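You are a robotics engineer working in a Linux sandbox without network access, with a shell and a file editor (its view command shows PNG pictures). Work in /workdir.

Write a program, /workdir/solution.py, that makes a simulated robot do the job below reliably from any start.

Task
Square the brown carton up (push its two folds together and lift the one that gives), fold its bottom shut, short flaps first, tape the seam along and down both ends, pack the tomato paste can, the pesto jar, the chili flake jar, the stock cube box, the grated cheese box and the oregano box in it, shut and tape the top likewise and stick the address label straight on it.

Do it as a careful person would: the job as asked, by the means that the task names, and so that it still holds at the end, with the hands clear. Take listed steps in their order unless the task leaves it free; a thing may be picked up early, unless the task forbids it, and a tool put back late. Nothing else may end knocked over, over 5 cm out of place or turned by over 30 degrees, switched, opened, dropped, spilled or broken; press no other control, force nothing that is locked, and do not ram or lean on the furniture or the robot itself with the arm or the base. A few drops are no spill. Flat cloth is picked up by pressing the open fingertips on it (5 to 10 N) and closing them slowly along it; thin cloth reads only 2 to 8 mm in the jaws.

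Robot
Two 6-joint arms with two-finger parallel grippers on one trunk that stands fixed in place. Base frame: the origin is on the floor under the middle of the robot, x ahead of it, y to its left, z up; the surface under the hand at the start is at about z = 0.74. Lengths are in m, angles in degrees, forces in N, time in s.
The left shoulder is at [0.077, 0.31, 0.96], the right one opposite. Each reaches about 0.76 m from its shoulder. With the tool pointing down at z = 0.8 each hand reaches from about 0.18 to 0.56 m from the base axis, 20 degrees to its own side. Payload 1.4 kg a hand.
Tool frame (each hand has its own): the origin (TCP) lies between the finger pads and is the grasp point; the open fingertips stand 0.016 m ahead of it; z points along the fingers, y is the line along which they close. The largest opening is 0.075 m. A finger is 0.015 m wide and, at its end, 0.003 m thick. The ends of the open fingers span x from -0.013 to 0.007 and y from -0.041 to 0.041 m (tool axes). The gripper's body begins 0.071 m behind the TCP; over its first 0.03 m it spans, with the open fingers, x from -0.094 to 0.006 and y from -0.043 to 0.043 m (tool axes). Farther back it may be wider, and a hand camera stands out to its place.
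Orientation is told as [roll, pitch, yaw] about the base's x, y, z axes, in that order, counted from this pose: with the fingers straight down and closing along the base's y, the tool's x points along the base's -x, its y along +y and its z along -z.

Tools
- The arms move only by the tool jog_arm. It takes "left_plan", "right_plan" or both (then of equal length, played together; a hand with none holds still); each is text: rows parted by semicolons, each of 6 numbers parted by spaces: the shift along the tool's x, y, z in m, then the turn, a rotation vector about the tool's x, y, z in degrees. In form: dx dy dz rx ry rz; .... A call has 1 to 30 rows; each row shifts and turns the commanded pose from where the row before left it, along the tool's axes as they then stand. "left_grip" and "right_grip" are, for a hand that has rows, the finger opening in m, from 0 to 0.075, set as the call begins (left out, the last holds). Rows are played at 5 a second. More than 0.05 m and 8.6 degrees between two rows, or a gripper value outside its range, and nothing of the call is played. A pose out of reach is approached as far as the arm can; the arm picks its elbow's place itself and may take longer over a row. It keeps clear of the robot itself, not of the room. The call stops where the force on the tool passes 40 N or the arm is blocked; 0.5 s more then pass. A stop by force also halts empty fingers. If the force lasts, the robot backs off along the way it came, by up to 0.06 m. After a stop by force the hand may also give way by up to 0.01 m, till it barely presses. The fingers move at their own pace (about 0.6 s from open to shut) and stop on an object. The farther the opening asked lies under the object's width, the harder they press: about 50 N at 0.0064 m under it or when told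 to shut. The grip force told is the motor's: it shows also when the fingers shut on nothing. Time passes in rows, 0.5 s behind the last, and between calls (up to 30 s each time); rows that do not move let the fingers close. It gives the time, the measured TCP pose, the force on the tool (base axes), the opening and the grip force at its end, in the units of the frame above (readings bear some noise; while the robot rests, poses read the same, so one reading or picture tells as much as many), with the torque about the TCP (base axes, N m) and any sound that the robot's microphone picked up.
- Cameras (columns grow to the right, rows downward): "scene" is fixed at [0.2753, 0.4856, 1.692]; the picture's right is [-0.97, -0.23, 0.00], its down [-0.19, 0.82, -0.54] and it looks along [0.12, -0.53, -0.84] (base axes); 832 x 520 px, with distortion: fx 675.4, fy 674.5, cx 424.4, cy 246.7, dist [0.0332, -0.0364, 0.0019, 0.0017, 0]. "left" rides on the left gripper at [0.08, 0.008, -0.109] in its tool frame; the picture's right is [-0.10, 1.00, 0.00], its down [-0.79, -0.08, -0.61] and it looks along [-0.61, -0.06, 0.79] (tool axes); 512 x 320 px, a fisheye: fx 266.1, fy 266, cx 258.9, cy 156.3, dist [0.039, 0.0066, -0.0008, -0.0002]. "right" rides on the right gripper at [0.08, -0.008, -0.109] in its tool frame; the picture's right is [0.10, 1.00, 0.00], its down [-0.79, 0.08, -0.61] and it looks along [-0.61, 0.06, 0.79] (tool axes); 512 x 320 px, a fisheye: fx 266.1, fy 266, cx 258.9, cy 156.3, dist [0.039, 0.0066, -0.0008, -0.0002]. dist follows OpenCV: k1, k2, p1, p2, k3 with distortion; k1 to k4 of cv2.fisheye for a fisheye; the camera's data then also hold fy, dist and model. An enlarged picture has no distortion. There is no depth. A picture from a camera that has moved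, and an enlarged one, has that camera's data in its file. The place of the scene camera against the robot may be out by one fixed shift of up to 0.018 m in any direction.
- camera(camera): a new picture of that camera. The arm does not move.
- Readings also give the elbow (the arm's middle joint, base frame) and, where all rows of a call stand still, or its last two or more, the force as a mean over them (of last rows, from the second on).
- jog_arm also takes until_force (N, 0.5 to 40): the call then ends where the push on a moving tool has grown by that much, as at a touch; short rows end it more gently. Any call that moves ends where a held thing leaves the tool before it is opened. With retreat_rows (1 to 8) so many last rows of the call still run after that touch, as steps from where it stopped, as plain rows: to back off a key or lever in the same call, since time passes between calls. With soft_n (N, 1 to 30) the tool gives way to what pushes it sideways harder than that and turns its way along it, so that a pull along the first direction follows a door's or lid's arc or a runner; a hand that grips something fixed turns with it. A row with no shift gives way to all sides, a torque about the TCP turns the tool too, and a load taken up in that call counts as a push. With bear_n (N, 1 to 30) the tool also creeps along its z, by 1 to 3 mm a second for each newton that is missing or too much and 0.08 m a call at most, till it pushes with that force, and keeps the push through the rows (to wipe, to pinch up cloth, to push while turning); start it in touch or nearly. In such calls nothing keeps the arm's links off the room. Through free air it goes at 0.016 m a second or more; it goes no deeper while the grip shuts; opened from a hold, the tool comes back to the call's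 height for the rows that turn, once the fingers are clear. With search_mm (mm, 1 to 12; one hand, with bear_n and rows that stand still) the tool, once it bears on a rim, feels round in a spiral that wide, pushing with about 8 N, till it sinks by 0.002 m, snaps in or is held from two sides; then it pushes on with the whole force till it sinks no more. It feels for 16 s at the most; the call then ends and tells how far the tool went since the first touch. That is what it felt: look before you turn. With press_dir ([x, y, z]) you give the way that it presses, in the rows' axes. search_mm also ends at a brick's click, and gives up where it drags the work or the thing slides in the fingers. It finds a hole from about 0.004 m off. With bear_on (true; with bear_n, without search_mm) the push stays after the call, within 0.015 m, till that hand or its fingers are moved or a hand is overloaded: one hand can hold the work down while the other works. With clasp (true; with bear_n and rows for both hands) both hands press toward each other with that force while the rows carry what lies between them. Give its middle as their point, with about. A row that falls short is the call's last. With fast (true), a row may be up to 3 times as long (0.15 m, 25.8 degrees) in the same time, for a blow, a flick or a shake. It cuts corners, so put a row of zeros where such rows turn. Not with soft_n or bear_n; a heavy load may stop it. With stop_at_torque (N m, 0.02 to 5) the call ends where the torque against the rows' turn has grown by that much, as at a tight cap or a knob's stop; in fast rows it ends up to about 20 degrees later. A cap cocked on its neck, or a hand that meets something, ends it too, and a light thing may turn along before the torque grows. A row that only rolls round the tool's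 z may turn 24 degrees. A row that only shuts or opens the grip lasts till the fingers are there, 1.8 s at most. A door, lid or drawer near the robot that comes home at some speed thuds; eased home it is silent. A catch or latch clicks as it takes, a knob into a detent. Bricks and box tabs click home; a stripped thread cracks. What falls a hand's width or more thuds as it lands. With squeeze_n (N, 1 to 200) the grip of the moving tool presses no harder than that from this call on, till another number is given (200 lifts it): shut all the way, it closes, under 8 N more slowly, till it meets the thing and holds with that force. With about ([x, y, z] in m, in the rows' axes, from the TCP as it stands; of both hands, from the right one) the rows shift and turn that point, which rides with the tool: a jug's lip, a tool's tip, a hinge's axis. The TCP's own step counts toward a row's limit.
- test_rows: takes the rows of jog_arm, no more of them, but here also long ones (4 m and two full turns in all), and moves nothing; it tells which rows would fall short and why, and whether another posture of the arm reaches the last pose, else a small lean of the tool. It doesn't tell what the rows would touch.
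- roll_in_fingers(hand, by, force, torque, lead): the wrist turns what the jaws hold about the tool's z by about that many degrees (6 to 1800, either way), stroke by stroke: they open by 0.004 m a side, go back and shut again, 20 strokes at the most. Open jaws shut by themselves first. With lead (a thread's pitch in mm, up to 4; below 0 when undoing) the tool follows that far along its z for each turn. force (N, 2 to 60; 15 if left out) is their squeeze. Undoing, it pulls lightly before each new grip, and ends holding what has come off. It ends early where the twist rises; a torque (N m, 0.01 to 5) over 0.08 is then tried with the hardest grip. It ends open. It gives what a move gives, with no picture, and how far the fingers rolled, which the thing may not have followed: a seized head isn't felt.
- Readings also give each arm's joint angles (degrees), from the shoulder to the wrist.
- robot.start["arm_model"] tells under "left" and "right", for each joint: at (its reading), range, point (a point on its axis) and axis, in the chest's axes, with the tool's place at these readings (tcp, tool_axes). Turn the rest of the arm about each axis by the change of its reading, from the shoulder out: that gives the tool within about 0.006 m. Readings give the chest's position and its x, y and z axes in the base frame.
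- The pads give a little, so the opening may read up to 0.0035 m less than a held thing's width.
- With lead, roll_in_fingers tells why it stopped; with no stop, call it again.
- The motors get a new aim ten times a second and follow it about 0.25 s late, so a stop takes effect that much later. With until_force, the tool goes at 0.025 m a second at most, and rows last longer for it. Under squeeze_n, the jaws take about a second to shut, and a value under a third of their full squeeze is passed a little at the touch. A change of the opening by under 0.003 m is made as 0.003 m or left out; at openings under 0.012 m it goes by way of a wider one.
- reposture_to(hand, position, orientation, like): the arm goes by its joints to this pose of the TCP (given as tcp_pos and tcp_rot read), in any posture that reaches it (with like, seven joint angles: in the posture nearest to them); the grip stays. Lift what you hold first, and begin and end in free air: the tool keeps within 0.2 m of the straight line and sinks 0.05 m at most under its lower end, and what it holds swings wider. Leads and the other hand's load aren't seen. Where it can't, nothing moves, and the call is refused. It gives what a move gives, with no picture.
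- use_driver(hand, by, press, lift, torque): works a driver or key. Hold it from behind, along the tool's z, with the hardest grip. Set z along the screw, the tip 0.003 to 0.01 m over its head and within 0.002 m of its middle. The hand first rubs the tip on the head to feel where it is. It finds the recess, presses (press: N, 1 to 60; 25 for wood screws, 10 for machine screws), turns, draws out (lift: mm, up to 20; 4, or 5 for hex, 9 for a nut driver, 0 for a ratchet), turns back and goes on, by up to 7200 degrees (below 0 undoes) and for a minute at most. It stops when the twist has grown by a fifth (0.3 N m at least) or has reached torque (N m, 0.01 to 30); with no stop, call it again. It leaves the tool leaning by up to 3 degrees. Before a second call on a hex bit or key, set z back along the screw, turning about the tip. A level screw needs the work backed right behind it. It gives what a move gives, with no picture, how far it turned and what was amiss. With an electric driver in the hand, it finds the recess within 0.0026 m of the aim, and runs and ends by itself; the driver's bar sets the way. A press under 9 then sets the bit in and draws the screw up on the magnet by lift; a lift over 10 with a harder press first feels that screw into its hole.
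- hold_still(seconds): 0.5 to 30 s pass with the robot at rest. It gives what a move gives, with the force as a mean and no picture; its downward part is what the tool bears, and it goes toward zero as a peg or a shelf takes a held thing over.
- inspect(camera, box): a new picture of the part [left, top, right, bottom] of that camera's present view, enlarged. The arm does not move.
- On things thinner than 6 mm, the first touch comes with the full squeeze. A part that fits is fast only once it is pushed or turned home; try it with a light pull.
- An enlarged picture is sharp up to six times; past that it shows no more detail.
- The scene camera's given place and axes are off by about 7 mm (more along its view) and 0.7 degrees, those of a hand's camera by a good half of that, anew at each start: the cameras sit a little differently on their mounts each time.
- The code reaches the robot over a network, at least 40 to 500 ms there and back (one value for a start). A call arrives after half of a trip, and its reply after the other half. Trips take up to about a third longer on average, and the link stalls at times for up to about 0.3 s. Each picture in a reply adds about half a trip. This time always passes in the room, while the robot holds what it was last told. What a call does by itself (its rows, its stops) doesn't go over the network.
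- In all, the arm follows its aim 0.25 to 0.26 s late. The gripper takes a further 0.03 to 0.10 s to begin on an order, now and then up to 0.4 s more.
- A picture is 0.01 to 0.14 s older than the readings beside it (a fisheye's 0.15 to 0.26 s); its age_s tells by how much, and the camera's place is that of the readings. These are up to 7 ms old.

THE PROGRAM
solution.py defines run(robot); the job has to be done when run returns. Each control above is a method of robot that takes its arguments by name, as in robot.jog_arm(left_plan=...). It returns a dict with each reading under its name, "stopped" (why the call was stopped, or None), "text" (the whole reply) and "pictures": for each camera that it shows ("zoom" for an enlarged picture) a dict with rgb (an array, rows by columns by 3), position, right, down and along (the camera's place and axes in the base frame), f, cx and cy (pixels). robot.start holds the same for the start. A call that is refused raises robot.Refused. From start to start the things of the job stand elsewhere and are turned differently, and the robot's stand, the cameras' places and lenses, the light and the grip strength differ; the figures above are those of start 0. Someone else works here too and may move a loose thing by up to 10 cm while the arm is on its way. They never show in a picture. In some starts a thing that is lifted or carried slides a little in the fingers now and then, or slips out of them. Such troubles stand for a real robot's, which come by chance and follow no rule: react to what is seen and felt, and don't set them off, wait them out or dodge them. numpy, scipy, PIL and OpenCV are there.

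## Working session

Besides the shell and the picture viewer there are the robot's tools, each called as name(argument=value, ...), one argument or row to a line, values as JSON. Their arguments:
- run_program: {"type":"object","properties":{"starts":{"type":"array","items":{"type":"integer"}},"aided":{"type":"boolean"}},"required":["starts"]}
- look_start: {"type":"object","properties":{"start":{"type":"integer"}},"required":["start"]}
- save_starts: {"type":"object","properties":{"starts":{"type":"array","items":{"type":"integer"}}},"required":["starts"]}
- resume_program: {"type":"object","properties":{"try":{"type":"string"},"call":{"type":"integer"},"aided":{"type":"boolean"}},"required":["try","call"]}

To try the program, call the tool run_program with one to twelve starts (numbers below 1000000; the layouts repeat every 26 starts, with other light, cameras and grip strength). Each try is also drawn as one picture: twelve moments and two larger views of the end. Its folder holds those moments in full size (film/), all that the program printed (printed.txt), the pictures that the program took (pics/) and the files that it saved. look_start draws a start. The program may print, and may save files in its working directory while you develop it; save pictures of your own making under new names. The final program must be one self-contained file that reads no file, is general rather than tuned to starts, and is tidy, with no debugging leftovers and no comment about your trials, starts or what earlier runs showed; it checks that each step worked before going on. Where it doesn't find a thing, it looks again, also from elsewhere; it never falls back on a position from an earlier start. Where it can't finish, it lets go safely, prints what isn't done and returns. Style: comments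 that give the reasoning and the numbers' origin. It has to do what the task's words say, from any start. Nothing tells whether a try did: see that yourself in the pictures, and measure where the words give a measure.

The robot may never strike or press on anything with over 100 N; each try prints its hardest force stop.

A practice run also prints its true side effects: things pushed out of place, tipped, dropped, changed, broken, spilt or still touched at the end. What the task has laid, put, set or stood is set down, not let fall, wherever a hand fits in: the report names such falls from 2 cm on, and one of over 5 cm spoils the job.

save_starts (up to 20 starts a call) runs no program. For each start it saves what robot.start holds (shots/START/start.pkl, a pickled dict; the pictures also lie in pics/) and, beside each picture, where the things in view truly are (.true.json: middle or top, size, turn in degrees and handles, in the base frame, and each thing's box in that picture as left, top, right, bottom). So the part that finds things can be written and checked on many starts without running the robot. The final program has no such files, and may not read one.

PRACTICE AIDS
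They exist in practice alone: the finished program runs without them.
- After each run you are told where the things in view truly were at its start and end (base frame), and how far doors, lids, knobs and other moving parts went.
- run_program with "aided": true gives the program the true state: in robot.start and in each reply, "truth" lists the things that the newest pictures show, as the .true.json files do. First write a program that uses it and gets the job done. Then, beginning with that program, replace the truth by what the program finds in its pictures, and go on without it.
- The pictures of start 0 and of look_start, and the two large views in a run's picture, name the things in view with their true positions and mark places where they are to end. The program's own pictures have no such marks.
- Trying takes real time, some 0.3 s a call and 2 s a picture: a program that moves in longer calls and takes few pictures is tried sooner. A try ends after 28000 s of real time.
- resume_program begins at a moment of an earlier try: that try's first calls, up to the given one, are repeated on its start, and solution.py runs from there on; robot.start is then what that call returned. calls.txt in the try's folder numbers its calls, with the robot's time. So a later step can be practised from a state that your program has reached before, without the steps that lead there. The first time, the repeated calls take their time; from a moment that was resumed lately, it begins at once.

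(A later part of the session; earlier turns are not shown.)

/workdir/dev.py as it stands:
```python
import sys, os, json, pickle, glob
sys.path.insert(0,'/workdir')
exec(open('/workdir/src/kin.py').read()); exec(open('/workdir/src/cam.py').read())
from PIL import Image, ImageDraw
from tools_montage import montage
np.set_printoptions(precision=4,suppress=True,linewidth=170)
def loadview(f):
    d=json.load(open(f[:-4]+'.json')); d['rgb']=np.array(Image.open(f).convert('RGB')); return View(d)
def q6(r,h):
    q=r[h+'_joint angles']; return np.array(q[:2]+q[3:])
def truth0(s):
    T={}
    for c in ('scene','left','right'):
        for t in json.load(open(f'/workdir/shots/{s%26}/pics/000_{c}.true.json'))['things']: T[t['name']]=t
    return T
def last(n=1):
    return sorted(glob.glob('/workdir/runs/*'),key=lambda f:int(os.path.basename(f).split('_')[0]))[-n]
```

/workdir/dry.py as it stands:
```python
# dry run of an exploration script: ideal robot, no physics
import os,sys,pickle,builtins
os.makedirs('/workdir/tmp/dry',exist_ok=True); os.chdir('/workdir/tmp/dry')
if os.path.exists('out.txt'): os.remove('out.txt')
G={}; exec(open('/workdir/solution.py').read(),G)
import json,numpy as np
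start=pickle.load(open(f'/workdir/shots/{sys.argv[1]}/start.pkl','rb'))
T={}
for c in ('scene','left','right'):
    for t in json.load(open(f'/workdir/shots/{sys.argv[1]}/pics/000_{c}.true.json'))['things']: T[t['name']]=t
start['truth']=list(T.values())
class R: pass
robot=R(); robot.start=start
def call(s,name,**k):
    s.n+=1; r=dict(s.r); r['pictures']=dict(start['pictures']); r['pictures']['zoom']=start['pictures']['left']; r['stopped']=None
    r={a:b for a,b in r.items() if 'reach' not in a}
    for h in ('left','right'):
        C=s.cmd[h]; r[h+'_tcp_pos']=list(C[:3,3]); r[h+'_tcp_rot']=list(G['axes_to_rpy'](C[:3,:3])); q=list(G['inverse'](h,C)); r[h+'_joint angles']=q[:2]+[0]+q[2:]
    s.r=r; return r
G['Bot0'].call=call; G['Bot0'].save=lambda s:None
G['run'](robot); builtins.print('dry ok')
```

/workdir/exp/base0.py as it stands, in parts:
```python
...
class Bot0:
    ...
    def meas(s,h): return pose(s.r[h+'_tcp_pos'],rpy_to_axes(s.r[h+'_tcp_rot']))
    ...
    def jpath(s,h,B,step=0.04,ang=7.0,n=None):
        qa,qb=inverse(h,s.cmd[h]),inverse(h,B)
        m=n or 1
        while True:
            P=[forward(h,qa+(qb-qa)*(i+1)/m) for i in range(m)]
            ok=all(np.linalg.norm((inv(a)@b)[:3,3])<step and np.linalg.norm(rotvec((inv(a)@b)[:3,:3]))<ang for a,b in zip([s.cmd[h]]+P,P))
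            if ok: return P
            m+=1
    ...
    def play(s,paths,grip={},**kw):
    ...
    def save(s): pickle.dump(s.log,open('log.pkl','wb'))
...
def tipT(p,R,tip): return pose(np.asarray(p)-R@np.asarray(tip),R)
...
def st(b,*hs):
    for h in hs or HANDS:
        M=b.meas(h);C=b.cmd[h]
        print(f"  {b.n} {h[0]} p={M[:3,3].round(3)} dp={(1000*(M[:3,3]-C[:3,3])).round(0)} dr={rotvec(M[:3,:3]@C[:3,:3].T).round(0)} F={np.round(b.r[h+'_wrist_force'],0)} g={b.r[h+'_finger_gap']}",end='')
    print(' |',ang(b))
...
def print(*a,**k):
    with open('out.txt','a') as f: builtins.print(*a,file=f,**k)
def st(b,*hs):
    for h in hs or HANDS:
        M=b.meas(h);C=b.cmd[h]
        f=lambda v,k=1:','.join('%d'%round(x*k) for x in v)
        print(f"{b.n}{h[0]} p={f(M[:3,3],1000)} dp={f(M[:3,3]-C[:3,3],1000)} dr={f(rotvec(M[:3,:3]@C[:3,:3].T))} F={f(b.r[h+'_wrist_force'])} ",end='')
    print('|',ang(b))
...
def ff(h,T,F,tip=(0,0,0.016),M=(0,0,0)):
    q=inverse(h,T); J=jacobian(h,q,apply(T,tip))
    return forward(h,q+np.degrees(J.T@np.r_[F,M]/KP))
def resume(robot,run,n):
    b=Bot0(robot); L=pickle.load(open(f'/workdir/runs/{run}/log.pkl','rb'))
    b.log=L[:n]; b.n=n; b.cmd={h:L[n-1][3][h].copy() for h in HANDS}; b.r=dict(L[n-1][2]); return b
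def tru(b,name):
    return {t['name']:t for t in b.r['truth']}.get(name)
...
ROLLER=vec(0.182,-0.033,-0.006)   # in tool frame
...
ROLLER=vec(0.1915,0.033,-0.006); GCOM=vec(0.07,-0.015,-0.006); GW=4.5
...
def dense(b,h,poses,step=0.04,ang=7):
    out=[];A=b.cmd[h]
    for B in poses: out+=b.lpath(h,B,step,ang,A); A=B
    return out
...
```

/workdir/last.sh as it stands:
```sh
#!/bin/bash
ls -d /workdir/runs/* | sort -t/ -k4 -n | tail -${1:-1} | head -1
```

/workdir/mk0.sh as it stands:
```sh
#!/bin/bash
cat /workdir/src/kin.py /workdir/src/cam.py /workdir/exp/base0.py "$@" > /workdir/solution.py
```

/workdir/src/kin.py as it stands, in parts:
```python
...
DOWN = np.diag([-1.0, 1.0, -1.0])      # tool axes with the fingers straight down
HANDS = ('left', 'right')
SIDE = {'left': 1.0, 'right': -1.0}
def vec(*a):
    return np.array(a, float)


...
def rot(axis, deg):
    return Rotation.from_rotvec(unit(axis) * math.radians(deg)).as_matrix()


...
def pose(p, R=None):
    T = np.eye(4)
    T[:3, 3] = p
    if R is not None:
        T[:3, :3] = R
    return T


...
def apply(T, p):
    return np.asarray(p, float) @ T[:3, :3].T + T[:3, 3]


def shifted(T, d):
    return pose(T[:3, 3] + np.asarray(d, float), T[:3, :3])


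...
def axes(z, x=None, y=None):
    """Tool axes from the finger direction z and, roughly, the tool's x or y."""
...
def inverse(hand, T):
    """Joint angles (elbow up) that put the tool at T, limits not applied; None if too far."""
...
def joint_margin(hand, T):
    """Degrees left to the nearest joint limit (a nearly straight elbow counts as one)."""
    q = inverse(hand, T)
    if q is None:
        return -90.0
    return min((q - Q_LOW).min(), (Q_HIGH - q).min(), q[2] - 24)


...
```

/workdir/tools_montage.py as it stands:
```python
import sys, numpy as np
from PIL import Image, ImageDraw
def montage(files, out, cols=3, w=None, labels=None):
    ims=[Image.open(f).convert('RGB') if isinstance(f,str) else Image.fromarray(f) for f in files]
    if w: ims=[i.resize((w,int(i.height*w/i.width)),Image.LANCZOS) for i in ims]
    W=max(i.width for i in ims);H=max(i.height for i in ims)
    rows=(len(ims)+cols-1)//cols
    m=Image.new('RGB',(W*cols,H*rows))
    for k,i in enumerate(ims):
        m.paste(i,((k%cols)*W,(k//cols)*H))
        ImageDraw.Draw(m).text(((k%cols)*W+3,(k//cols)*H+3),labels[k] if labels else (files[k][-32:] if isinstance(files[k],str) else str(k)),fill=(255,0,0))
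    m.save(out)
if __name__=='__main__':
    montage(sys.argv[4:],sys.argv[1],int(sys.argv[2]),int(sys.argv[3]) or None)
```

resume_program(
  try="runs/015_start24",
  call=8,
  aided=true,
)

```text
start 24: the program ran to its end; ended at 87 s after 30 calls; force stops 0; side effects: parcel gun is still touched; picture: runs/019_start24/film.png
truly, at the start (base frame, m): brown carton middle [0.39, 0.01, 0.742], turned -90.0 degrees; tomato paste can middle [0.317, 0.31, 0.78], turned -95.0 degrees; brown carton inside top [0.345, 0.01, 0.828], turned -90.0 degrees; pesto jar middle [0.415, 0.31, 0.782], turned -90.0 degrees; chili flake jar middle [0.513, 0.31, 0.784], turned -85.0 degrees; stock cube box middle [0.317, 0.21, 0.764], turned -91.0 degrees; grated cheese box middle [0.415, 0.21, 0.778], turned -86.0 degrees; oregano box middle [0.513, 0.21, 0.774], turned -92.0 degrees; address label middle [0.504, -0.395, 0.815], turned -90.0 degrees; brown carton front bottom flap middle [0.296, 0.01, 0.742], turned to 0.0 degrees (shut 90.0, open 0.0); brown carton left bottom flap middle [0.3, 0.045, 0.749], turned to 0.0 degrees (shut 90.0, open 0.0); goods board middle [0.415, 0.26, 0.744], turned -90.0 degrees; brown carton back bottom flap middle [0.296, -0.16, 0.752], turned to 0.0 degrees (shut 90.0, open 0.0); brown carton left wall middle [0.39, 0.045, 0.749], turned to 2.0 degrees (shut 90.0, open 0.0); brown carton right bottom flap middle [0.3, -0.195, 0.745], turned to -0.0 degrees (shut 90.0, open 0.0); brown carton back wall middle [0.39, -0.16, 0.752], turned to 178.0 degrees (shut 90.0, open 0.0)
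truly, at the end (base frame, m): brown carton middle [0.385, 0.015, 0.742], turned -92.0 degrees; tomato paste can middle [0.317, 0.31, 0.78], turned -95.0 degrees; brown carton inside top [0.34, 0.016, 0.828], turned -92.0 degrees; pesto jar middle [0.415, 0.31, 0.782], turned -90.0 degrees; chili flake jar middle [0.513, 0.31, 0.784], turned -85.0 degrees; stock cube box middle [0.317, 0.21, 0.764], turned -91.0 degrees; grated cheese box middle [0.415, 0.21, 0.778], turned -86.0 degrees; oregano box middle [0.513, 0.21, 0.774], turned -92.0 degrees; address label middle [0.504, -0.395, 0.815], turned -90.0 degrees; red tape gun middle [0.553, -0.176, 0.844], turned 120.0 degrees; brown carton back top flap middle [0.474, -0.158, 0.751], turned to 0.4 degrees (shut 90.0, open 0.0); brown carton right top flap middle [0.469, -0.193, 0.745], turned to -0.1 degrees (shut 90.0, open 0.0); carton leaflet middle [0.76, -0.075, 0.873], turned -90.0 degrees; label feeder middle [0.53, -0.395, 0.777], turned -90.0 degrees; brown carton back wall middle [0.38, -0.155, 0.752], turned to 178.0 degrees (shut 90.0, open 0.0); brown carton front top flap middle [0.479, 0.012, 0.742], turned to 0.0 degrees (shut 90.0, open 0.0)
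truly, parts that move: brown carton front bottom flap turns from 90 (shut) to 0 (open) degrees: 0 at the start, 0 to 0 on the way, 0 at the end; brown carton left bottom flap turns from 90 (shut) to 0 (open) degrees: 0 at the start, 0 to 0 on the way, 0 at the end; brown carton back bottom flap turns from 90 (shut) to 0 (open) degrees: 0 at the start, 0 to 0 on the way, 0 at the end; brown carton left wall turns from 90 (shut) to 0 (open) degrees: 2 at the start, 2 to 2 on the way, 2 at the end; brown carton right bottom flap turns from 90 (shut) to 0 (open) degrees: -0 at the start, -0 to -0 on the way, -0 at the end; brown carton back wall turns from 90 (shut) to 0 (open) degrees: 178 at the start, 178 to 178 on the way, 178 at the end; brown carton right wall turns from 90 (shut) to 0 (open) degrees: 2 at the start, 2 to 2 on the way, 2 at the end; brown carton back top flap turns from 90 (shut) to 0 (open) degrees: 0 at the start, 0 to 0.5 on the way, 0.4 at the end
```

```bash
cd /workdir; d=$(./last.sh); cat $d/out.txt | cut -c1-200; rm tmp/m.png; python3 tools_montage.py tmp/m.png 3 450 $d/pics/*zoom.png
```

```text
11 roller 511,-97,967 alpha 51 push [ 0.6 -0.7 -0.8] F [0.6, 1.2, -3.9] []
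{'name': 'red tape gun', 'centre': [0.485, -0.05, 1.106], 'size': [0.307, 0.125, 0.058], 'yaw': -57.0, 'tilt': 91, 'foot_top_z': [0.949, 1.263], 'handles': [[0.444, 0.013, 1.165]]}
12 roller 511,-98,788 alpha 51 push [ 3.2 -0.6 -2.8] F [-1.1, -0.1, -1.2] []
14 roller 506,-98,758 alpha 34 push [-0.2 -0.2 -8.4] F [-0.5, 0.9, 5.2] []
{'name': 'red tape gun', 'centre': [0.465, -0.018, 0.881], 'size': [0.307, 0.125, 0.058], 'yaw': -58.0, 'tilt': 89, 'foot_top_z': [0.748, 1.015], 'handles': [[0.418, 0.057, 0.916]]}
15 roller 477,-36,758 alpha 36 push [-3.1  1.5 -7.1] F [-0.2, -1.4, 5.2] []
C390,10,742 y-90 t0 lw=2 
16 roller 480,-46,786 alpha 34 push [ 2.7 -1.3 -1.9] F [2.6, 3.3, -7.6] []
20 roller 505,-102,761 alpha 75 push [  1.1   0.2 -10.6] F [1.1, 0.6, 4.5] []
{'name': 'red tape gun', 'centre': [0.516, -0.113, 0.915], 'size': [0.307, 0.125, 0.058], 'yaw': -59.0, 'tilt': 90, 'foot_top_z': [0.75, 1.079], 'handles': [[0.494, -0.076, 0.999]]}
21 roller 471,-40,762 alpha 77 push [  0.8   1.9 -11.1] F [-0.1, -2.0, 5.0] []
C390,10,742 y-90 t0 bw=178 lw=2 
22 roller 480,-46,789 alpha 76 push [ 6.1  2.  -6.7] F [0.2, -0.2, -8.8] []
25 roller 507,-103,763 alpha 100 push [  2.4   2.6 -12.4] F [0.2, 0.9, 3.4] []
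{'name': 'red tape gun', 'centre': [0.548, -0.168, 0.897], 'size': [0.307, 0.125, 0.058], 'yaw': 120.0, 'tilt': 90, 'foot_top_z': [0.735, 1.058], 'handles': [[0.546, -0.166, 0.992]]}
26 roller 464,-38,764 alpha 103 push [  1.    2.5 -11.8] F [2.2, -0.3, 5.4] []
C390,10,742 y-90 t0 bw=178 rw=2 
27 roller 481,-45,789 alpha 101 push [ 1.6  1.3 -3.4] F [0.4, 0.0, -6.6] []
30 roller 511,-103,764 alpha 125 push [  0.5   1.1 -10.1] F [-0.8, -0.5, 5.4] []
{'name': 'red tape gun', 'centre': [0.575, -0.212, 0.854], 'size': [0.307, 0.125, 0.058], 'yaw': 119.0, 'tilt': 90, 'foot_top_z': [0.692, 1.016], 'handles': [[0.593, -0.246, 0.941]]}
31 roller 477,-48,765 alpha 126 push [-1.4  1.9 -9.4] F [4.0, -1.9, 2.0] []
C390,10,742 y-90 t0 bw=178 rw=2 
32 roller 482,-49,787 alpha 125 push [ 0.8  2.9 -2.3] F [2.2, 0.3, -5.5] []
35 roller 512,-103,765 alpha 137 push [  1.1   4.2 -11.5] F [-0.9, -0.5, 5.8] []
{'name': 'red tape gun', 'centre': [0.583, -0.226, 0.826], 'size': [0.307, 0.125, 0.058], 'yaw': 119.0, 'tilt': 91, 'foot_top_z': [0.675, 0.977], 'handles': [[0.611, -0.275, 0.902]]}
36 roller 498,-56,766 alpha 134 push [  0.6  14.2 -15.1] F [4.9, -2.5, 5.5] []
C390,11,745 y-90 t2 bw=178 rw=2 
37 roller 485,-51,789 alpha 137 push [ 1.   5.8 -2.8] F [-0.4, 0.3, -8.1] []
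```

View /workdir/tmp/m.png

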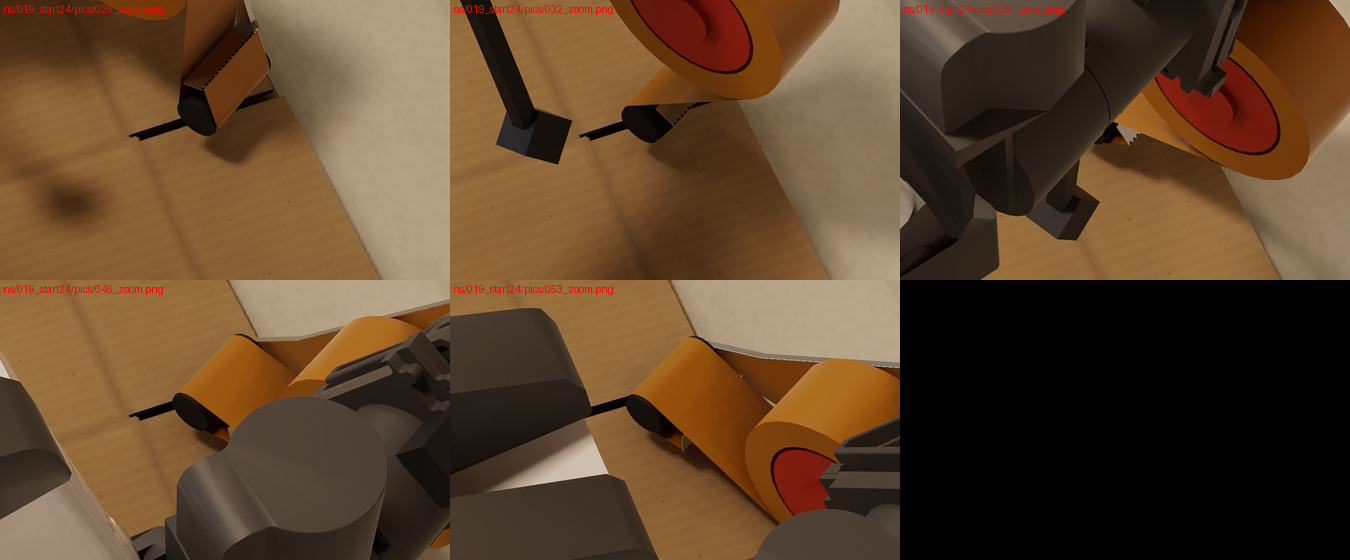

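```bash
cd /workdir; cat > exp/e11.py <<'EOF'
def run(robot):
    b=resume(robot,'013_start11',18); L,R='left','right'
    c=tru(b,'brown carton'); Q=rot(Z,c['yaw']+90); c0=vec(*c['centre'][:2],0.74); u=Q@Y; v=Q@X
    ti=vec(0,0.039,0.016); st(b)
    P0=apply(b.meas(R),ti); print(P0, b.meas(R))
    RR=lambda t:Q@rot(X,t)@DOWN
    top=0.74+0.17+0.0105
    P0[2]=top
    b.play({R:[ff(R,tipT(P0,RR(10),ti),3*u-F*Z,ti) for F in (0,3,6,8)]}); st(b)
    b.play({L:dense(b,L,[shifted(b.cmd[L],0.05*u+0.02*Z),shifted(b.cmd[L],0.10*u+0.12*Z)])}); st(b)
    b.play({L:b.jpath(L,pose([0.35,0.33,1.0],DOWN))})
    def go(a,F):
        r=math.radians(a); return ff(R,tipT(P0+0.17*(-math.cos(r)*u+(math.sin(r)-1)*Z),RR(max(0,10-(a-90)*0.4)),ti),F,ti)
    for a in (100,110,120,130,140,145):
        b.play({R:[go(a,(3*u-8*Z)*max(0,(130-a)/40)-4*Z*min(1,(a-90)/40))]}); st(b,R)
    for a in (135,125,115,105,95):
        b.play({R:[shifted(go(a,0*Z),Z*0.003)]}); st(b,R)
    b.play({R:dense(b,R,[shifted(b.cmd[R],0.04*Z)])}); st(b,R)
    b.call('camera',camera='scene'); st(b,R)
    b.save()
EOF
./mk0.sh exp/e11.py; python3 dry.py 11
```

```text
dry ok
```

resume_program(
  try="runs/013_start11",
  call=18,
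  aided=true,
)

```text
start 11: the program ran to its end; ended at 44 s after 16 calls; force stops 0; side effects: none; picture: runs/020_start11/film.png
truly, at the start (base frame, m): brown carton middle [0.457, -0.085, 0.742], turned -96.0 degrees; tomato paste can middle [0.416, 0.256, 0.78], turned -90.0 degrees; brown carton inside top [0.413, -0.08, 0.828], turned -96.0 degrees; pesto jar middle [0.513, 0.265, 0.782], turned -85.0 degrees; chili flake jar middle [0.611, 0.273, 0.784], turned -80.0 degrees; stock cube box middle [0.425, 0.156, 0.764], turned -86.0 degrees; grated cheese box middle [0.522, 0.165, 0.778], turned -81.0 degrees; oregano box middle [0.62, 0.174, 0.774], turned -87.0 degrees; address label middle [0.625, -0.458, 0.815], turned -74.0 degrees; brown carton front bottom flap middle [0.364, -0.074, 0.742], turned to 0.0 degrees (shut 90.0, open 0.0); brown carton left bottom flap middle [0.371, -0.04, 0.749], turned to 0.0 degrees (shut 90.0, open 0.0); brown carton back bottom flap middle [0.345, -0.243, 0.752], turned to 0.0 degrees (shut 90.0, open 0.0); brown carton left wall middle [0.461, -0.05, 0.749], turned to 2.0 degrees (shut 90.0, open 0.0); brown carton back wall middle [0.438, -0.254, 0.752], turned to 178.0 degrees (shut 90.0, open 0.0); brown carton left top flap middle [0.55, -0.06, 0.749], turned to 0.0 degrees (shut 90.0, open 0.0); brown carton front top flap middle [0.55, -0.095, 0.742], turned to 0.0 degrees (shut 90.0, open 0.0)
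truly, at the end (base frame, m): brown carton middle [0.454, -0.129, 0.742], turned -97.0 degrees; tomato paste can middle [0.416, 0.256, 0.78], turned -90.0 degrees; brown carton inside top [0.41, -0.123, 0.828], turned -97.0 degrees; pesto jar middle [0.513, 0.265, 0.782], turned -85.0 degrees; chili flake jar middle [0.611, 0.273, 0.784], turned -80.0 degrees; stock cube box middle [0.425, 0.156, 0.764], turned -86.0 degrees; grated cheese box middle [0.522, 0.165, 0.778], turned -81.0 degrees; oregano box middle [0.62, 0.174, 0.774], turned -87.0 degrees; address label middle [0.625, -0.458, 0.815], turned -74.0 degrees; brown carton back wall middle [0.451, -0.153, 0.914], turned to 98.5 degrees (shut 90.0, open 0.0); brown carton back top flap middle [0.544, -0.165, 0.914], turned to 0.0 degrees (shut 90.0, open 0.0); brown carton back bottom flap middle [0.358, -0.142, 0.914], turned to 0.0 degrees (shut 90.0, open 0.0); brown carton right wall middle [0.438, -0.262, 0.828], turned to 81.5 degrees (shut 90.0, open 0.0); brown carton right top flap middle [0.527, -0.273, 0.827], turned to -0.0 degrees (shut 90.0, open 0.0); brown carton right bottom flap middle [0.348, -0.251, 0.827], turned to -0.0 degrees (shut 90.0, open 0.0); brown carton left wall middle [0.468, -0.02, 0.828], turned to 81.5 degrees (shut 90.0, open 0.0)
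truly, parts that move: brown carton front bottom flap turns from 90 (shut) to 0 (open) degrees: 0 at the start, 0 to 0.2 on the way, 0.2 at the end; brown carton left bottom flap turns from 90 (shut) to 0 (open) degrees: 0 at the start, 0 to 0 on the way, 0 at the end; brown carton back bottom flap turns from 90 (shut) to 0 (open) degrees: 0 at the start, 0 to 0 on the way, 0 at the end; brown carton left wall turns from 90 (shut) to 0 (open) degrees: 2 at the start, 2 to 135.1 on the way, 81.5 at the end; brown carton back wall turns from 90 (shut) to 0 (open) degrees: 178 at the start, 45 to 178 on the way, 98.5 at the end; brown carton left top flap turns from 90 (shut) to 0 (open) degrees: 0 at the start, 0 to 0 on the way, 0 at the end; brown carton front top flap turns from 90 (shut) to 0 (open) degrees: 0 at the start, 0 to 0 on the way, 0 at the end; brown carton back top flap turns from 90 (shut) to 0 (open) degrees: 0 at the start, 0 to 0 on the way, 0 at the end
```

```bash
cd /workdir; d=$(./last.sh); cat $d/out.txt | cut -c1-250
```

```text
18l p=468,-7,761 dp=0,13,-7 dr=3,0,1 F=6,4,1 18r p=446,-212,936 dp=-2,-3,-1 dr=-2,1,0 F=-7,-2,2 | C453,-130,742 y-98 t0 bw=89.3 lw=90.7 
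[ 0.4503 -0.1713  0.9283] [[-0.9943  0.1045  0.0195  0.4459]
 [ 0.1063  0.9743  0.1984 -0.2125]
 [ 0.0017  0.1994 -0.9799  0.9362]
 [ 0.      0.      0.      1.    ]]
19l p=469,-7,760 dp=0,13,-8 dr=3,0,1 F=-2,7,0 19r p=447,-212,933 dp=-4,0,9 dr=0,0,0 F=2,-1,20 | C453,-130,742 y-98 t0 bw=88.8 lw=91.2 
20l p=483,80,886 dp=1,1,-2 dr=0,0,0 F=-5,1,-1 20r p=447,-212,933 dp=-4,0,9 dr=0,0,0 F=2,-1,18 | C453,-130,742 y-98 t0 bw=89.2 lw=90.8 
22r p=452,-181,929 dp=-3,0,4 dr=0,0,0 F=-5,0,7 | C453,-130,742 y-98 t0 bw=78.2 lw=101.8 
23r p=456,-152,920 dp=-2,0,-1 dr=0,0,0 F=-3,-1,2 | C453,-130,742 y-98 t0 bw=68.9 lw=111.1 
24r p=459,-125,910 dp=-1,2,0 dr=0,0,1 F=-8,-5,-1 | C454,-130,742 y-97 t0 bw=59.6 lw=120.4 
25r p=462,-100,893 dp=0,4,0 dr=0,0,0 F=7,3,3 | C454,-129,742 y-97 t0 bw=49.6 lw=130.4 
26r p=463,-88,882 dp=-1,-4,9 dr=0,0,0 F=-3,-6,12 | C455,-129,743 y-97 t1 bw=45 lw=135 
27r p=461,-86,879 dp=-5,-11,19 dr=-1,1,1 F=0,-10,26 | C455,-129,743 y-97 t0 bw=45 lw=135.1 
28r p=462,-92,888 dp=0,-1,-2 dr=-1,0,0 F=6,3,1 | C454,-129,742 y-97 t0 bw=46.7 lw=133.3 
29r p=460,-114,908 dp=1,0,-1 dr=-1,0,0 F=8,4,2 | C454,-129,742 y-97 t0 bw=57.5 lw=122.5 
30r p=456,-139,922 dp=1,0,-1 dr=0,0,0 F=7,3,2 | C454,-129,742 y-97 t0 bw=68.3 lw=111.7 
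31r p=453,-165,932 dp=2,3,1 dr=0,0,0 F=6,2,5 | C454,-129,742 y-97 t0 bw=76.7 lw=103.3 
32r p=449,-192,937 dp=2,5,4 dr=0,-1,0 F=6,1,11 | C454,-129,742 y-97 t0 bw=85.6 lw=94.4 
33r p=447,-194,974 dp=0,3,0 dr=0,0,0 F=-3,-1,-2 | C454,-129,742 y-97 t0 bw=96.2 lw=83.8 
34r p=447,-194,974 dp=0,3,0 dr=0,0,0 F=-3,-1,-2 | C454,-129,742 y-97 t0 bw=96.2 lw=83.8 
```

```bash
cd /workdir
cat > tmp/reach2.py <<'EOF'
exec(open('/workdir/dev.py').read())
def clasp(h,C,phi,beta,gam,sgn):
    Q=rot(Z,phi); u=Q@Y; s=SIDE[h]
    d=Q@rot(Y,beta)@X
    z=-s*u*math.cos(math.radians(gam))+d*math.sin(math.radians(gam))
    R=axes(z,x=-s*u*sgn)
    return pose(C+s*u*0.1235-R@vec(0,0,0.016),R)
for sgn,gam in ((1,50),(1,40),(-1,28)):
 for C in (vec(0.39,0,0.83),vec(0.45,-0.13,0.83),vec(0.42,-0.08,0.9),vec(0.5,-0.1,0.9)):
  for phi in (0,35):
    print(sgn,gam,C,phi,[[int(joint_margin(h,clasp(h,C,phi,b,gam,sgn))) for b in (0,20,40,70,100,110,130)] for h in HANDS])
print([inverse(h,clasp(h,vec(0.42,-0.08,0.9),0,b,50,1)).round() for b in (20,110) for h in HANDS])
EOF
python3 tmp/reach2.py
```

```text
1 50 [0.39 0.   0.83] 0 [[-44, -11, 19, 22, 22, 23, 7], [-44, -11, 19, 22, 22, 23, 7]]
1 50 [0.39 0.   0.83] 35 [[-66, -29, -21, -33, -37, -37, -34], [-1, 19, 29, 29, -90, -90, -90]]
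1 50 [ 0.45 -0.13  0.83] 0 [[-17, 8, 10, 2, 0, 1, 0], [-22, 23, 35, 44, 18, 5, -24]]
1 50 [ 0.45 -0.13  0.83] 35 [[-21, -5, -26, -43, -54, -58, -58], [-1, 13, 23, -90, -90, -90, -90]]
1 50 [ 0.42 -0.08  0.9 ] 0 [[-16, 17, 13, 7, 7, 8, -3], [-20, 20, 31, 40, 17, 5, -17]]
1 50 [ 0.42 -0.08  0.9 ] 35 [[-22, -5, -26, -41, -50, -53, -57], [3, 13, 27, -1, -90, -90, -90]]
1 50 [ 0.5 -0.1  0.9] 0 [[0, 20, 14, 8, 7, 6, -90], [-3, 34, 39, 41, 1, -17, -90]]
1 50 [ 0.5 -0.1  0.9] 35 [[-9, 0, -18, -36, -46, -49, -54], [3, 13, -90, -90, -90, -90, -90]]
1 40 [0.39 0.   0.83] 0 [[-36, -5, 24, 25, 25, 25, 12], [-36, -5, 24, 25, 25, 25, 12]]
1 40 [0.39 0.   0.83] 35 [[-73, -54, -26, -30, -41, -43, -48], [4, 11, 22, 14, -90, -90, -90]]
1 40 [ 0.45 -0.13  0.83] 0 [[-13, 8, 10, 2, -1, -1, 1], [-15, 19, 25, 35, 15, 3, -20]]
1 40 [ 0.45 -0.13  0.83] 35 [[-26, -1, -18, -40, -58, -59, -46], [-90, -90, -90, -90, -90, -90, -90]]
1 40 [ 0.42 -0.08  0.9 ] 0 [[-12, 16, 14, 8, 7, 7, 8], [-13, 24, 28, 35, 17, 6, -14]]
1 40 [ 0.42 -0.08  0.9 ] 35 [[-28, 2, -17, -38, -54, -59, -53], [-90, 11, 5, -90, -90, -90, -90]]
1 40 [ 0.5 -0.1  0.9] 0 [[3, 21, 15, 8, 6, 7, -90], [2, 25, 28, 35, 0, -14, -90]]
1 40 [ 0.5 -0.1  0.9] 35 [[-11, 5, -13, -34, -51, -56, -55], [-90, -90, -90, -90, -90, -90, -90]]
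-1 28 [0.39 0.   0.83] 0 [[-48, -17, 16, 29, 25, 24, 10], [-48, -17, 16, 29, 25, 24, 10]]
-1 28 [0.39 0.   0.83] 35 [[-61, -41, -13, 2, 10, 14, 20], [-32, -46, -52, -29, -90, -90, -90]]
-1 28 [ 0.45 -0.13  0.83] 0 [[-19, 2, 27, 41, 29, 26, 19], [-26, -4, -10, -5, 3, -6, -90]]
-1 28 [ 0.45 -0.13  0.83] 35 [[-18, 1, 20, 33, 37, 39, 41], [-90, -40, -41, -90, -90, -90, -90]]
-1 28 [ 0.42 -0.08  0.9 ] 0 [[-18, 11, 28, 37, 27, 24, 15], [-24, 16, 11, 11, 9, -1, -24]]
-1 28 [ 0.42 -0.08  0.9 ] 35 [[-19, 9, 19, 24, 29, 31, 33], [-46, -25, -48, -90, -90, -90, -90]]
-1 28 [ 0.5 -0.1  0.9] 0 [[-1, 23, 44, 36, 27, 24, -90], [-5, 15, 8, 8, -9, -90, -90]]
-1 28 [ 0.5 -0.1  0.9] 35 [[-7, 16, 34, 41, 48, 50, 40], [-90, -90, -90, -90, -90, -90, -90]]
[array([ 22.,  25., 152., -71.,  71.,  98.]), array([-12.,  20., 154., -60.,  39.,  83.]), array([ 15.,  39.,  86.,  63.,  46., 109.]), array([-8., 42., 82., 82., 53., 81.])]
```

```bash
cd /workdir; cat >> exp/base0.py <<'EOF'
def claspR(h,Q,beta,gam,sgn):
    u=Q@Y; s=SIDE[h]; d=Q@rot(Y,beta)@X
    z=-s*u*math.cos(math.radians(gam))+d*math.sin(math.radians(gam))
    return axes(z,x=-s*u*sgn) if sgn else axes(z,x=Q@rot(Y,beta)@-Z)
def flaps(b):
    s=''
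    for t in b.r.get('truth',[]):
        if 'now' in t: s+=''.join(w[0] for w in t['name'].split()[2:])+'=%g '%t['now']
    return s
EOF
cat > exp/e12.py <<'EOF'
def run(robot):
    b=resume(robot,'020_start11',34); L,R='left','right'
    c=tru(b,'brown carton'); phi0=c['yaw']+90; Q=rot(Z,phi0); u=Q@Y
    C0=vec(*c['centre'][:2],0.828)-0.012*u; C1=vec(0.46,-0.06,0.74+0.085+0.0505); phi1=35
    tip={L:vec(-0.003,0,0.016),R:vec(0,0,0.016)}
    def P(h,C,phi,turn,out,F):
        Q=rot(Z,phi); u=Q@Y
        Rm=claspR(h,Q,28+turn,28,-1) if h==L else claspR(h,Q,40+turn*0.3,45,0)
        return ff(h,tipT(C+SIDE[h]*u*(0.1235+out),Rm,tip[h]),-SIDE[h]*u*F+Z*F*0.1,tip[h])
    b.play({R:dense(b,R,[shifted(b.cmd[R],[0,-0.15,0.02])])})
    b.play({h:b.jpath(h,shifted(P(h,C0,phi0,0,0.04,0),0.07*Z)) for h in HANDS},grip={L:0.05,R:0})
    b.play({h:dense(b,h,[P(h,C0,phi0,0,0.02,0)],0.02) for h in HANDS})
    b.play({h:[P(h,C0,phi0,0,o,F) for o,F in ((0.012,0),(0.006,0),(0,0),(0,3),(0,6))] for h in HANDS}); st(b)
    n=5
    b.play({h:[P(h,C0+Z*0.09*(i+1)/n,phi0,0,0,6) for i in range(n)] for h in HANDS}); st(b); b.call('camera',camera='scene')
    n=20
    b.play({h:[P(h,C0+0.09*Z+(C1-C0-0.06*Z)*(i+1)/n,phi0+(phi1-phi0)*(i+1)/n,90*(i+1)/n,0,6) for i in range(n)] for h in HANDS}); b.call('camera',camera='scene'); st(b); print(tru(b,'brown carton'))
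    n=5
    b.play({h:[P(h,C1+Z*0.03*(1-(i+1)/n),phi1,90,0,6) for i in range(n)] for h in HANDS}); st(b)
    b.play({h:[P(h,C1,phi1,90,o,F) for o,F in ((0,3),(0,0),(0.015,0),(0.03,0))] for h in HANDS}); st(b)
    b.play({h:dense(b,h,[shifted(b.cmd[h],0.1*Z+SIDE[h]*0.03*Y)]) for h in HANDS})
    b.call('camera',camera='scene'); st(b); print(flaps(b))
    for t in b.r['truth']:
        if 'carton' in t['name']: print({k:v for k,v in t.items() if k not in('box','moves','shut_open')})
    b.save()
EOF
./mk0.sh exp/e12.py; python3 dry.py 11
```

```text
Traceback (most recent call last):
  File "/workdir/dry.py", line 21, in <module>
    G['run'](robot); builtins.print('dry ok')
    ~~~~~~~~^^^^^^^
  File "<string>", line 386, in run
  File "<string>", line 256, in play
AssertionError: ('right', 2, 4, array([-5.1732, 38.1605, 51.9635, 89.4789, 82.0098,  2.8545]), array([[-0.9903,  0.1378,  0.0194,  0.4467],
       [ 0.1392,  0.9806,  0.1378, -0.3096],
       [ 0.    ,  0.1392, -0.9903,  0.9883],
       [ 0.    ,  0.    ,  0.    ,  1.    ]]))
```

```bash
cd /workdir; python3 - <<'EOF'
s=open('exp/e12.py').read()
s=s.replace("b.play({R:dense(b,R,[shifted(b.cmd[R],[0,-0.15,0.02])])})","b.play({R:b.jpath(R,pose([0.44,-0.36,1.0],rot(Y,-30)@DOWN))})")
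open('exp/e12.py','w').write(s)
EOF
./mk0.sh exp/e12.py; python3 dry.py 11
```

```text
Traceback (most recent call last):
  File "/workdir/dry.py", line 21, in <module>
    G['run'](robot); builtins.print('dry ok')
    ~~~~~~~~^^^^^^^
  File "<string>", line 389, in run
  File "<string>", line 305, in st
KeyError: 'left_wrist_force'
```

```bash
cd /workdir; cat >> exp/base0.py <<'EOF'
def resume(robot,run,n):
    b=Bot0(robot); L=pickle.load(open(f'/workdir/runs/{run}/log.pkl','rb'))
    b.log=L[:n]; b.n=n; b.cmd={h:L[n-1][3][h].copy() for h in HANDS}; b.r={}
    for e in L[:n]: b.r.update({k:v for k,v in e[2].items() if 'reach' not in k})
    return b
EOF
./mk0.sh exp/e12.py; python3 dry.py 11
```

```text
Traceback (most recent call last):
  File "/workdir/dry.py", line 21, in <module>
    G['run'](robot); builtins.print('dry ok')
    ~~~~~~~~^^^^^^^
  File "<string>", line 398, in run
  File "<string>", line 390, in P
  File "<string>", line 317, in ff
TypeError: unsupported operand type(s) for +: 'NoneType' and 'float'
```

resume_program(
  try="runs/020_start11",
  call=34,
  aided=true,
)

```text
start 11: the program crashed; ended at 57 s after 6 calls; force stops 0; side effects: parcel right is still touched; parcel left is still touched; picture: runs/021_start11/film.png
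truly, at the start (base frame, m): brown carton middle [0.457, -0.085, 0.742], turned -96.0 degrees; tomato paste can middle [0.416, 0.256, 0.78], turned -90.0 degrees; brown carton inside top [0.413, -0.08, 0.828], turned -96.0 degrees; pesto jar middle [0.513, 0.265, 0.782], turned -85.0 degrees; chili flake jar middle [0.611, 0.273, 0.784], turned -80.0 degrees; stock cube box middle [0.425, 0.156, 0.764], turned -86.0 degrees; grated cheese box middle [0.522, 0.165, 0.778], turned -81.0 degrees; oregano box middle [0.62, 0.174, 0.774], turned -87.0 degrees; address label middle [0.625, -0.458, 0.815], turned -74.0 degrees; brown carton front bottom flap middle [0.364, -0.074, 0.742], turned to 0.0 degrees (shut 90.0, open 0.0); brown carton left bottom flap middle [0.371, -0.04, 0.749], turned to 0.0 degrees (shut 90.0, open 0.0); brown carton back bottom flap middle [0.345, -0.243, 0.752], turned to 0.0 degrees (shut 90.0, open 0.0); brown carton left wall middle [0.461, -0.05, 0.749], turned to 2.0 degrees (shut 90.0, open 0.0); brown carton back wall middle [0.438, -0.254, 0.752], turned to 178.0 degrees (shut 90.0, open 0.0); brown carton left top flap middle [0.55, -0.06, 0.749], turned to 0.0 degrees (shut 90.0, open 0.0); brown carton front top flap middle [0.55, -0.095, 0.742], turned to 0.0 degrees (shut 90.0, open 0.0)
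truly, at the end (base frame, m): brown carton middle [0.454, -0.137, 0.83], turned -97.0 degrees; tomato paste can middle [0.416, 0.256, 0.78], turned -90.0 degrees; pesto jar middle [0.513, 0.265, 0.782], turned -85.0 degrees; chili flake jar middle [0.611, 0.273, 0.784], turned -80.0 degrees; stock cube box middle [0.425, 0.156, 0.764], turned -86.0 degrees; grated cheese box middle [0.522, 0.165, 0.778], turned -81.0 degrees; oregano box middle [0.62, 0.174, 0.774], turned -87.0 degrees; address label middle [0.625, -0.458, 0.815], turned -74.0 degrees; brown carton left wall middle [0.469, -0.02, 0.916], turned to 87.6 degrees (shut 90.0, open 0.0); brown carton right wall middle [0.438, -0.261, 0.917], turned to 87.6 degrees (shut 90.0, open 0.0); brown carton right bottom flap middle [0.349, -0.25, 0.917], turned to -0.0 degrees (shut 90.0, open 0.0); brown carton left top flap middle [0.558, -0.031, 0.917], turned to 0.0 degrees (shut 90.0, open 0.0); brown carton left bottom flap middle [0.38, -0.008, 0.916], turned to 0.0 degrees (shut 90.0, open 0.0); brown carton right top flap middle [0.527, -0.273, 0.917], turned to -0.0 degrees (shut 90.0, open 0.0); brown carton back wall middle [0.453, -0.144, 1.003], turned to 92.4 degrees (shut 90.0, open 0.0); brown carton back bottom flap middle [0.36, -0.132, 1.003], turned to 0.0 degrees (shut 90.0, open 0.0)
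truly, parts that move: brown carton front bottom flap turns from 90 (shut) to 0 (open) degrees: 0 at the start, 0 to 0.2 on the way, 0.2 at the end; brown carton left bottom flap turns from 90 (shut) to 0 (open) degrees: 0 at the start, 0 to 0 on the way, 0 at the end; brown carton back bottom flap turns from 90 (shut) to 0 (open) degrees: 0 at the start, 0 to 0 on the way, 0 at the end; brown carton left wall turns from 90 (shut) to 0 (open) degrees: 2 at the start, 2 to 135.1 on the way, 87.6 at the end; brown carton back wall turns from 90 (shut) to 0 (open) degrees: 178 at the start, 45 to 178 on the way, 92.4 at the end; brown carton left top flap turns from 90 (shut) to 0 (open) degrees: 0 at the start, 0 to 0 on the way, 0 at the end; brown carton front top flap turns from 90 (shut) to 0 (open) degrees: 0 at the start, 0 to 0 on the way, 0 at the end; brown carton right wall turns from 90 (shut) to 0 (open) degrees: 90.7 at the start, 81 to 135.1 on the way, 87.6 at the end
Traceback (most recent call last):
  File "solution.py", line 398, in run
    b.play({h:[P(h,C0+0.09*Z+(C1-C0-0.06*Z)*(i+1)/n,phi0+(phi1-phi0)*(i+1)/n,90*(i+1)/n,0,6) for i in range(n)] for h in HANDS}); b.call('camera',camera='scene'); st(b); print(tru(b,'brown carton'))
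               ~^^^^^^^^^^^^^^^^^^^^^^^^^^^^^^^^^^^^^^^^^^^^^^^^^^^^^^^^^^^^^^^^^^^^^^^^^^^^
  File "solution.py", line 390, in P
    return ff(h,tipT(C+SIDE[h]*u*(0.1235+out),Rm,tip[h]),-SIDE[h]*u*F+Z*F*0.1,tip[h])
  File "solution.py", line 317, in ff
    return forward(h,q+np.degrees(J.T@np.r_[F,M]/KP))
                     ~^~~~~~~~~~~~~~~~~~~~~~~~~~~~~~
TypeError: unsupported operand type(s) for +: 'NoneType' and 'float'
```

```bash
cd /workdir; d=$(./last.sh); cat $d/out.txt | cut -c1-250; rm -f tmp/m.png; python3 tools_montage.py tmp/m.png 3 500 $(ls $d/pics/*scene.png | tail -3)
```

```text
38l p=464,-2,832 dp=8,10,-6 dr=1,1,3 F=1,5,0 38r p=427,-270,837 dp=5,-8,-5 dr=-3,0,-2 F=-2,-5,1 | C454,-136,742 y-97 t0 bw=92.4 lw=87.6 rw=87.6 
39l p=465,-3,921 dp=9,9,-8 dr=1,1,3 F=2,4,-4 39r p=427,-271,926 dp=6,-9,-6 dr=-3,0,-2 F=-2,-3,-1 | C454,-137,830 y-97 t0 bw=92.4 lw=87.6 rw=87.6 
```

View /workdir/tmp/m.png

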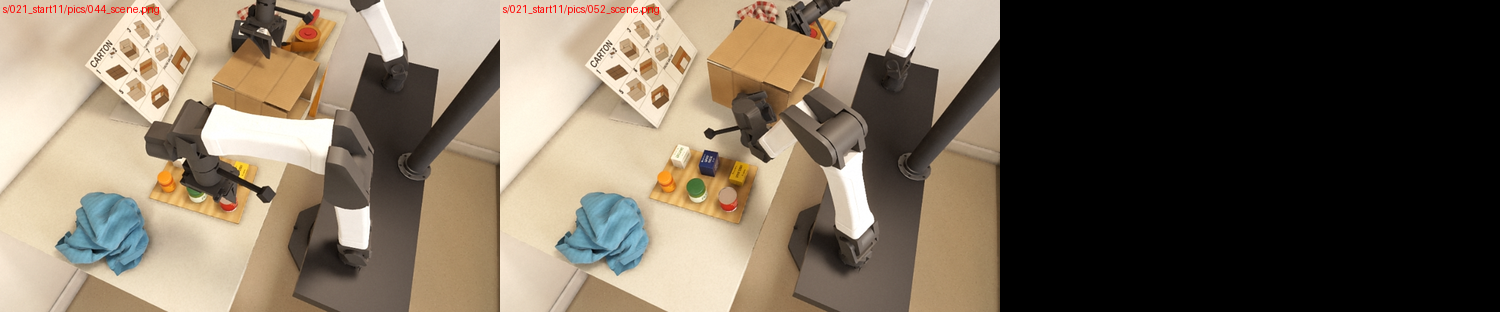

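```bash
cd /workdir; sed -i 's/claspR(h,Q,40+turn\*0.3,45,0)/claspR(h,Q,40+turn*0.05,45+turn*0.13,0)/; s/C1=vec(0.46,-0.06/C1=vec(0.44,-0.05/; s/phi1=35/phi1=30/' exp/e12.py; ./mk0.sh exp/e12.py; python3 dry.py 11
```

```text
dry ok
```

resume_program(
  try="runs/020_start11",
  call=34,
  aided=true,
)

```text
start 11: the program ran to its end; ended at 67 s after 12 calls; force stops 0; side effects: none; picture: runs/022_start11/film.png
truly, at the start (base frame, m): brown carton middle [0.457, -0.085, 0.742], turned -96.0 degrees; tomato paste can middle [0.416, 0.256, 0.78], turned -90.0 degrees; brown carton inside top [0.413, -0.08, 0.828], turned -96.0 degrees; pesto jar middle [0.513, 0.265, 0.782], turned -85.0 degrees; chili flake jar middle [0.611, 0.273, 0.784], turned -80.0 degrees; stock cube box middle [0.425, 0.156, 0.764], turned -86.0 degrees; grated cheese box middle [0.522, 0.165, 0.778], turned -81.0 degrees; oregano box middle [0.62, 0.174, 0.774], turned -87.0 degrees; address label middle [0.625, -0.458, 0.815], turned -74.0 degrees; brown carton front bottom flap middle [0.364, -0.074, 0.742], turned to 0.0 degrees (shut 90.0, open 0.0); brown carton left bottom flap middle [0.371, -0.04, 0.749], turned to 0.0 degrees (shut 90.0, open 0.0); brown carton back bottom flap middle [0.345, -0.243, 0.752], turned to 0.0 degrees (shut 90.0, open 0.0); brown carton left wall middle [0.461, -0.05, 0.749], turned to 2.0 degrees (shut 90.0, open 0.0); brown carton back wall middle [0.438, -0.254, 0.752], turned to 178.0 degrees (shut 90.0, open 0.0); brown carton left top flap middle [0.55, -0.06, 0.749], turned to 0.0 degrees (shut 90.0, open 0.0); brown carton front top flap middle [0.55, -0.095, 0.742], turned to 0.0 degrees (shut 90.0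, open 0.0)
truly, at the end (base frame, m): brown carton middle [0.448, -0.047, 0.742], turned -66.0 degrees; tomato paste can middle [0.415, 0.257, 0.78], turned -90.0 degrees; pesto jar middle [0.513, 0.266, 0.782], turned -85.0 degrees; chili flake jar middle [0.611, 0.275, 0.784], turned -80.0 degrees; stock cube box middle [0.424, 0.158, 0.764], turned -86.0 degrees; grated cheese box middle [0.522, 0.166, 0.778], turned -81.0 degrees; oregano box middle [0.619, 0.175, 0.774], turned -87.0 degrees; address label middle [0.625, -0.458, 0.815], turned -74.0 degrees; brown carton left wall middle [0.405, 0.051, 0.828], turned to 80.3 degrees (shut 90.0, open 0.0); brown carton right wall middle [0.504, -0.171, 0.827], turned to 80.3 degrees (shut 90.0, open 0.0); brown carton back wall middle [0.46, -0.073, 0.913], turned to 99.7 degrees (shut 90.0, open 0.0); brown carton right bottom flap middle [0.422, -0.208, 0.827], turned to -0.0 degrees (shut 90.0, open 0.0); brown carton left bottom flap middle [0.322, 0.015, 0.828], turned to 0.0 degrees (shut 90.0, open 0.0); brown carton back bottom flap middle [0.374, -0.111, 0.913], turned to 0.1 degrees (shut 90.0, open 0.0); brown carton left top flap middle [0.487, 0.086, 0.828], turned to 2.7 degrees (shut 90.0, open 0.0); brown carton right top flap middle [0.586, -0.134, 0.827], turned to -0.0 degrees (shut 90.0, open 0.0)
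truly, parts that move: brown carton front bottom flap turns from 90 (shut) to 0 (open) degrees: 0 at the start, 0 to 0 on the way, 0 at the end; brown carton left bottom flap turns from 90 (shut) to 0 (open) degrees: 0 at the start, 0 to 0 on the way, 0 at the end; brown carton back bottom flap turns from 90 (shut) to 0 (open) degrees: 0 at the start, 0 to 0.1 on the way, 0.1 at the end; brown carton left wall turns from 90 (shut) to 0 (open) degrees: 2 at the start, 2 to 87.9 on the way, 80.3 at the end; brown carton back wall turns from 90 (shut) to 0 (open) degrees: 178 at the start, 92.1 to 178 on the way, 99.7 at the end; brown carton left top flap turns from 90 (shut) to 0 (open) degrees: 0 at the start, 0 to 3.7 on the way, 2.7 at the end; brown carton front top flap turns from 90 (shut) to 0 (open) degrees: 0 at the start, 0 to 0 on the way, 0 at the end; brown carton back top flap turns from 90 (shut) to 0 (open) degrees: 0 at the start, 0 to 0.1 on the way, 0.1 at the end
```

```bash
cd /workdir; d=$(./last.sh); cat $d/out.txt | cut -c1-250; rm -f tmp/m.png; python3 tools_montage.py tmp/m.png 2 700 $(ls $d/pics/*scene.png | tail -2)
```

```text
38l p=465,-2,832 dp=8,10,-7 dr=1,1,4 F=0,6,1 38r p=426,-270,837 dp=4,-8,-5 dr=-3,0,-2 F=1,-6,-2 | C454,-137,742 y-97 t0 bw=92.1 lw=87.9 rw=87.9 
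39l p=465,-2,920 dp=9,9,-8 dr=1,1,4 F=2,5,-4 39r p=427,-270,926 dp=5,-9,-6 dr=-3,0,-2 F=0,-4,-2 | C454,-137,830 y-97 t0 bw=92.2 lw=87.8 rw=87.8 
42l p=385,70,918 dp=4,3,-1 dr=0,-1,1 F=-5,7,3 42r p=492,-169,915 dp=8,-12,-6 dr=-4,-2,-2 F=-4,-8,0 | C445,-43,764 y-67 t11 bw=103.8 ltf=3.7 lw=76.2 rw=76.2 
{'name': 'brown carton', 'centre': [0.445, -0.043, 0.764], 'size': [0.24, 0.101, 0.004], 'yaw': -67.0, 'tilt': 11, 'foot_top_z': [0.74, 0.788]}
43l p=378,71,887 dp=-4,4,-2 dr=-1,1,0 F=-2,6,1 43r p=496,-172,882 dp=13,-15,-10 dr=-6,-3,-2 F=-1,-6,1 | bw=95.3 ltf=3.5 lw=84.7 rw=84.7 
44l p=358,98,879 dp=1,0,0 dr=-1,0,0 F=4,0,-2 44r p=512,-194,882 dp=-1,2,-3 dr=0,0,0 F=-4,1,0 | bw=98.1 ltf=2.8 lw=81.9 rw=81.9 
46l p=359,128,978 dp=2,1,-1 dr=-1,0,0 F=0,-1,-2 46r p=513,-221,985 dp=0,5,0 dr=0,0,0 F=-1,0,-1 | bw=99.7 ltf=2.7 lw=80.3 rw=80.3 
lw=80.3 rw=80.3 bw=99.7 rbf=-0 lbf=0 bbf=0.1 ltf=2.7 rtf=-0 btf=0.1 
{'name': 'brown carton left wall', 'centre': [0.404, 0.052, 0.828], 'axis': [-0.91, -0.41, 0.0], 'pivot': [0.411, 0.037, 0.911], 'now': 80.3}
{'name': 'brown carton right wall', 'centre': [0.504, -0.171, 0.827], 'axis': [-0.91, -0.41, 0.0], 'pivot': [0.497, -0.156, 0.744], 'now': 80.3}
{'name': 'brown carton back wall', 'centre': [0.46, -0.073, 0.913], 'axis': [-0.91, -0.41, 0.0], 'pivot': [0.509, -0.182, 0.911], 'now': 99.7}
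{'name': 'brown carton right bottom flap', 'centre': [0.422, -0.208, 0.827], 'handles': [[0.388, -0.218, 0.8]], 'axis': [-0.07, 0.15, -0.99], 'pivot': [0.461, -0.19, 0.827], 'now': -0.0}
{'name': 'brown carton left bottom flap', 'centre': [0.322, 0.015, 0.828], 'handles': [[0.293, -0.004, 0.855]], 'axis': [0.07, -0.15, 0.99], 'pivot': [0.362, 0.032, 0.828], 'now': 0.0}
{'name': 'brown carton back bottom flap', 'centre': [0.374, -0.111, 0.913], 'handles': [[0.359, -0.161, 0.913]], 'axis': [0.41, -0.91, 0.0], 'pivot': [0.414, -0.093, 0.913], 'now': 0.1}
{'name': 'brown carton left top flap', 'centre': [0.487, 0.086, 0.828], 'handles': [[0.52, 0.099, 0.827]], 'axis': [-0.07, 0.15, -0.99], 'pivot': [0.447, 0.071, 0.828], 'now': 2.7}
{'name': 'brown carton right top flap', 'centre': [0.586, -0.134, 0.827], 'handles': [[0.618, -0.12, 0.827]], 'axis': [0.07, -0.15, 0.99], 'pivot': [0.547, -0.152, 0.827], 'now': -0.0}
{'name': 'brown carton back top flap', 'centre': [0.546, -0.034, 0.913], 'handles': [[0.577, -0.02, 0.913]], 'axis': [-0.41, 0.91, 0.0], 'pivot': [0.506, -0.052, 0.913], 'now': 0.1}
```

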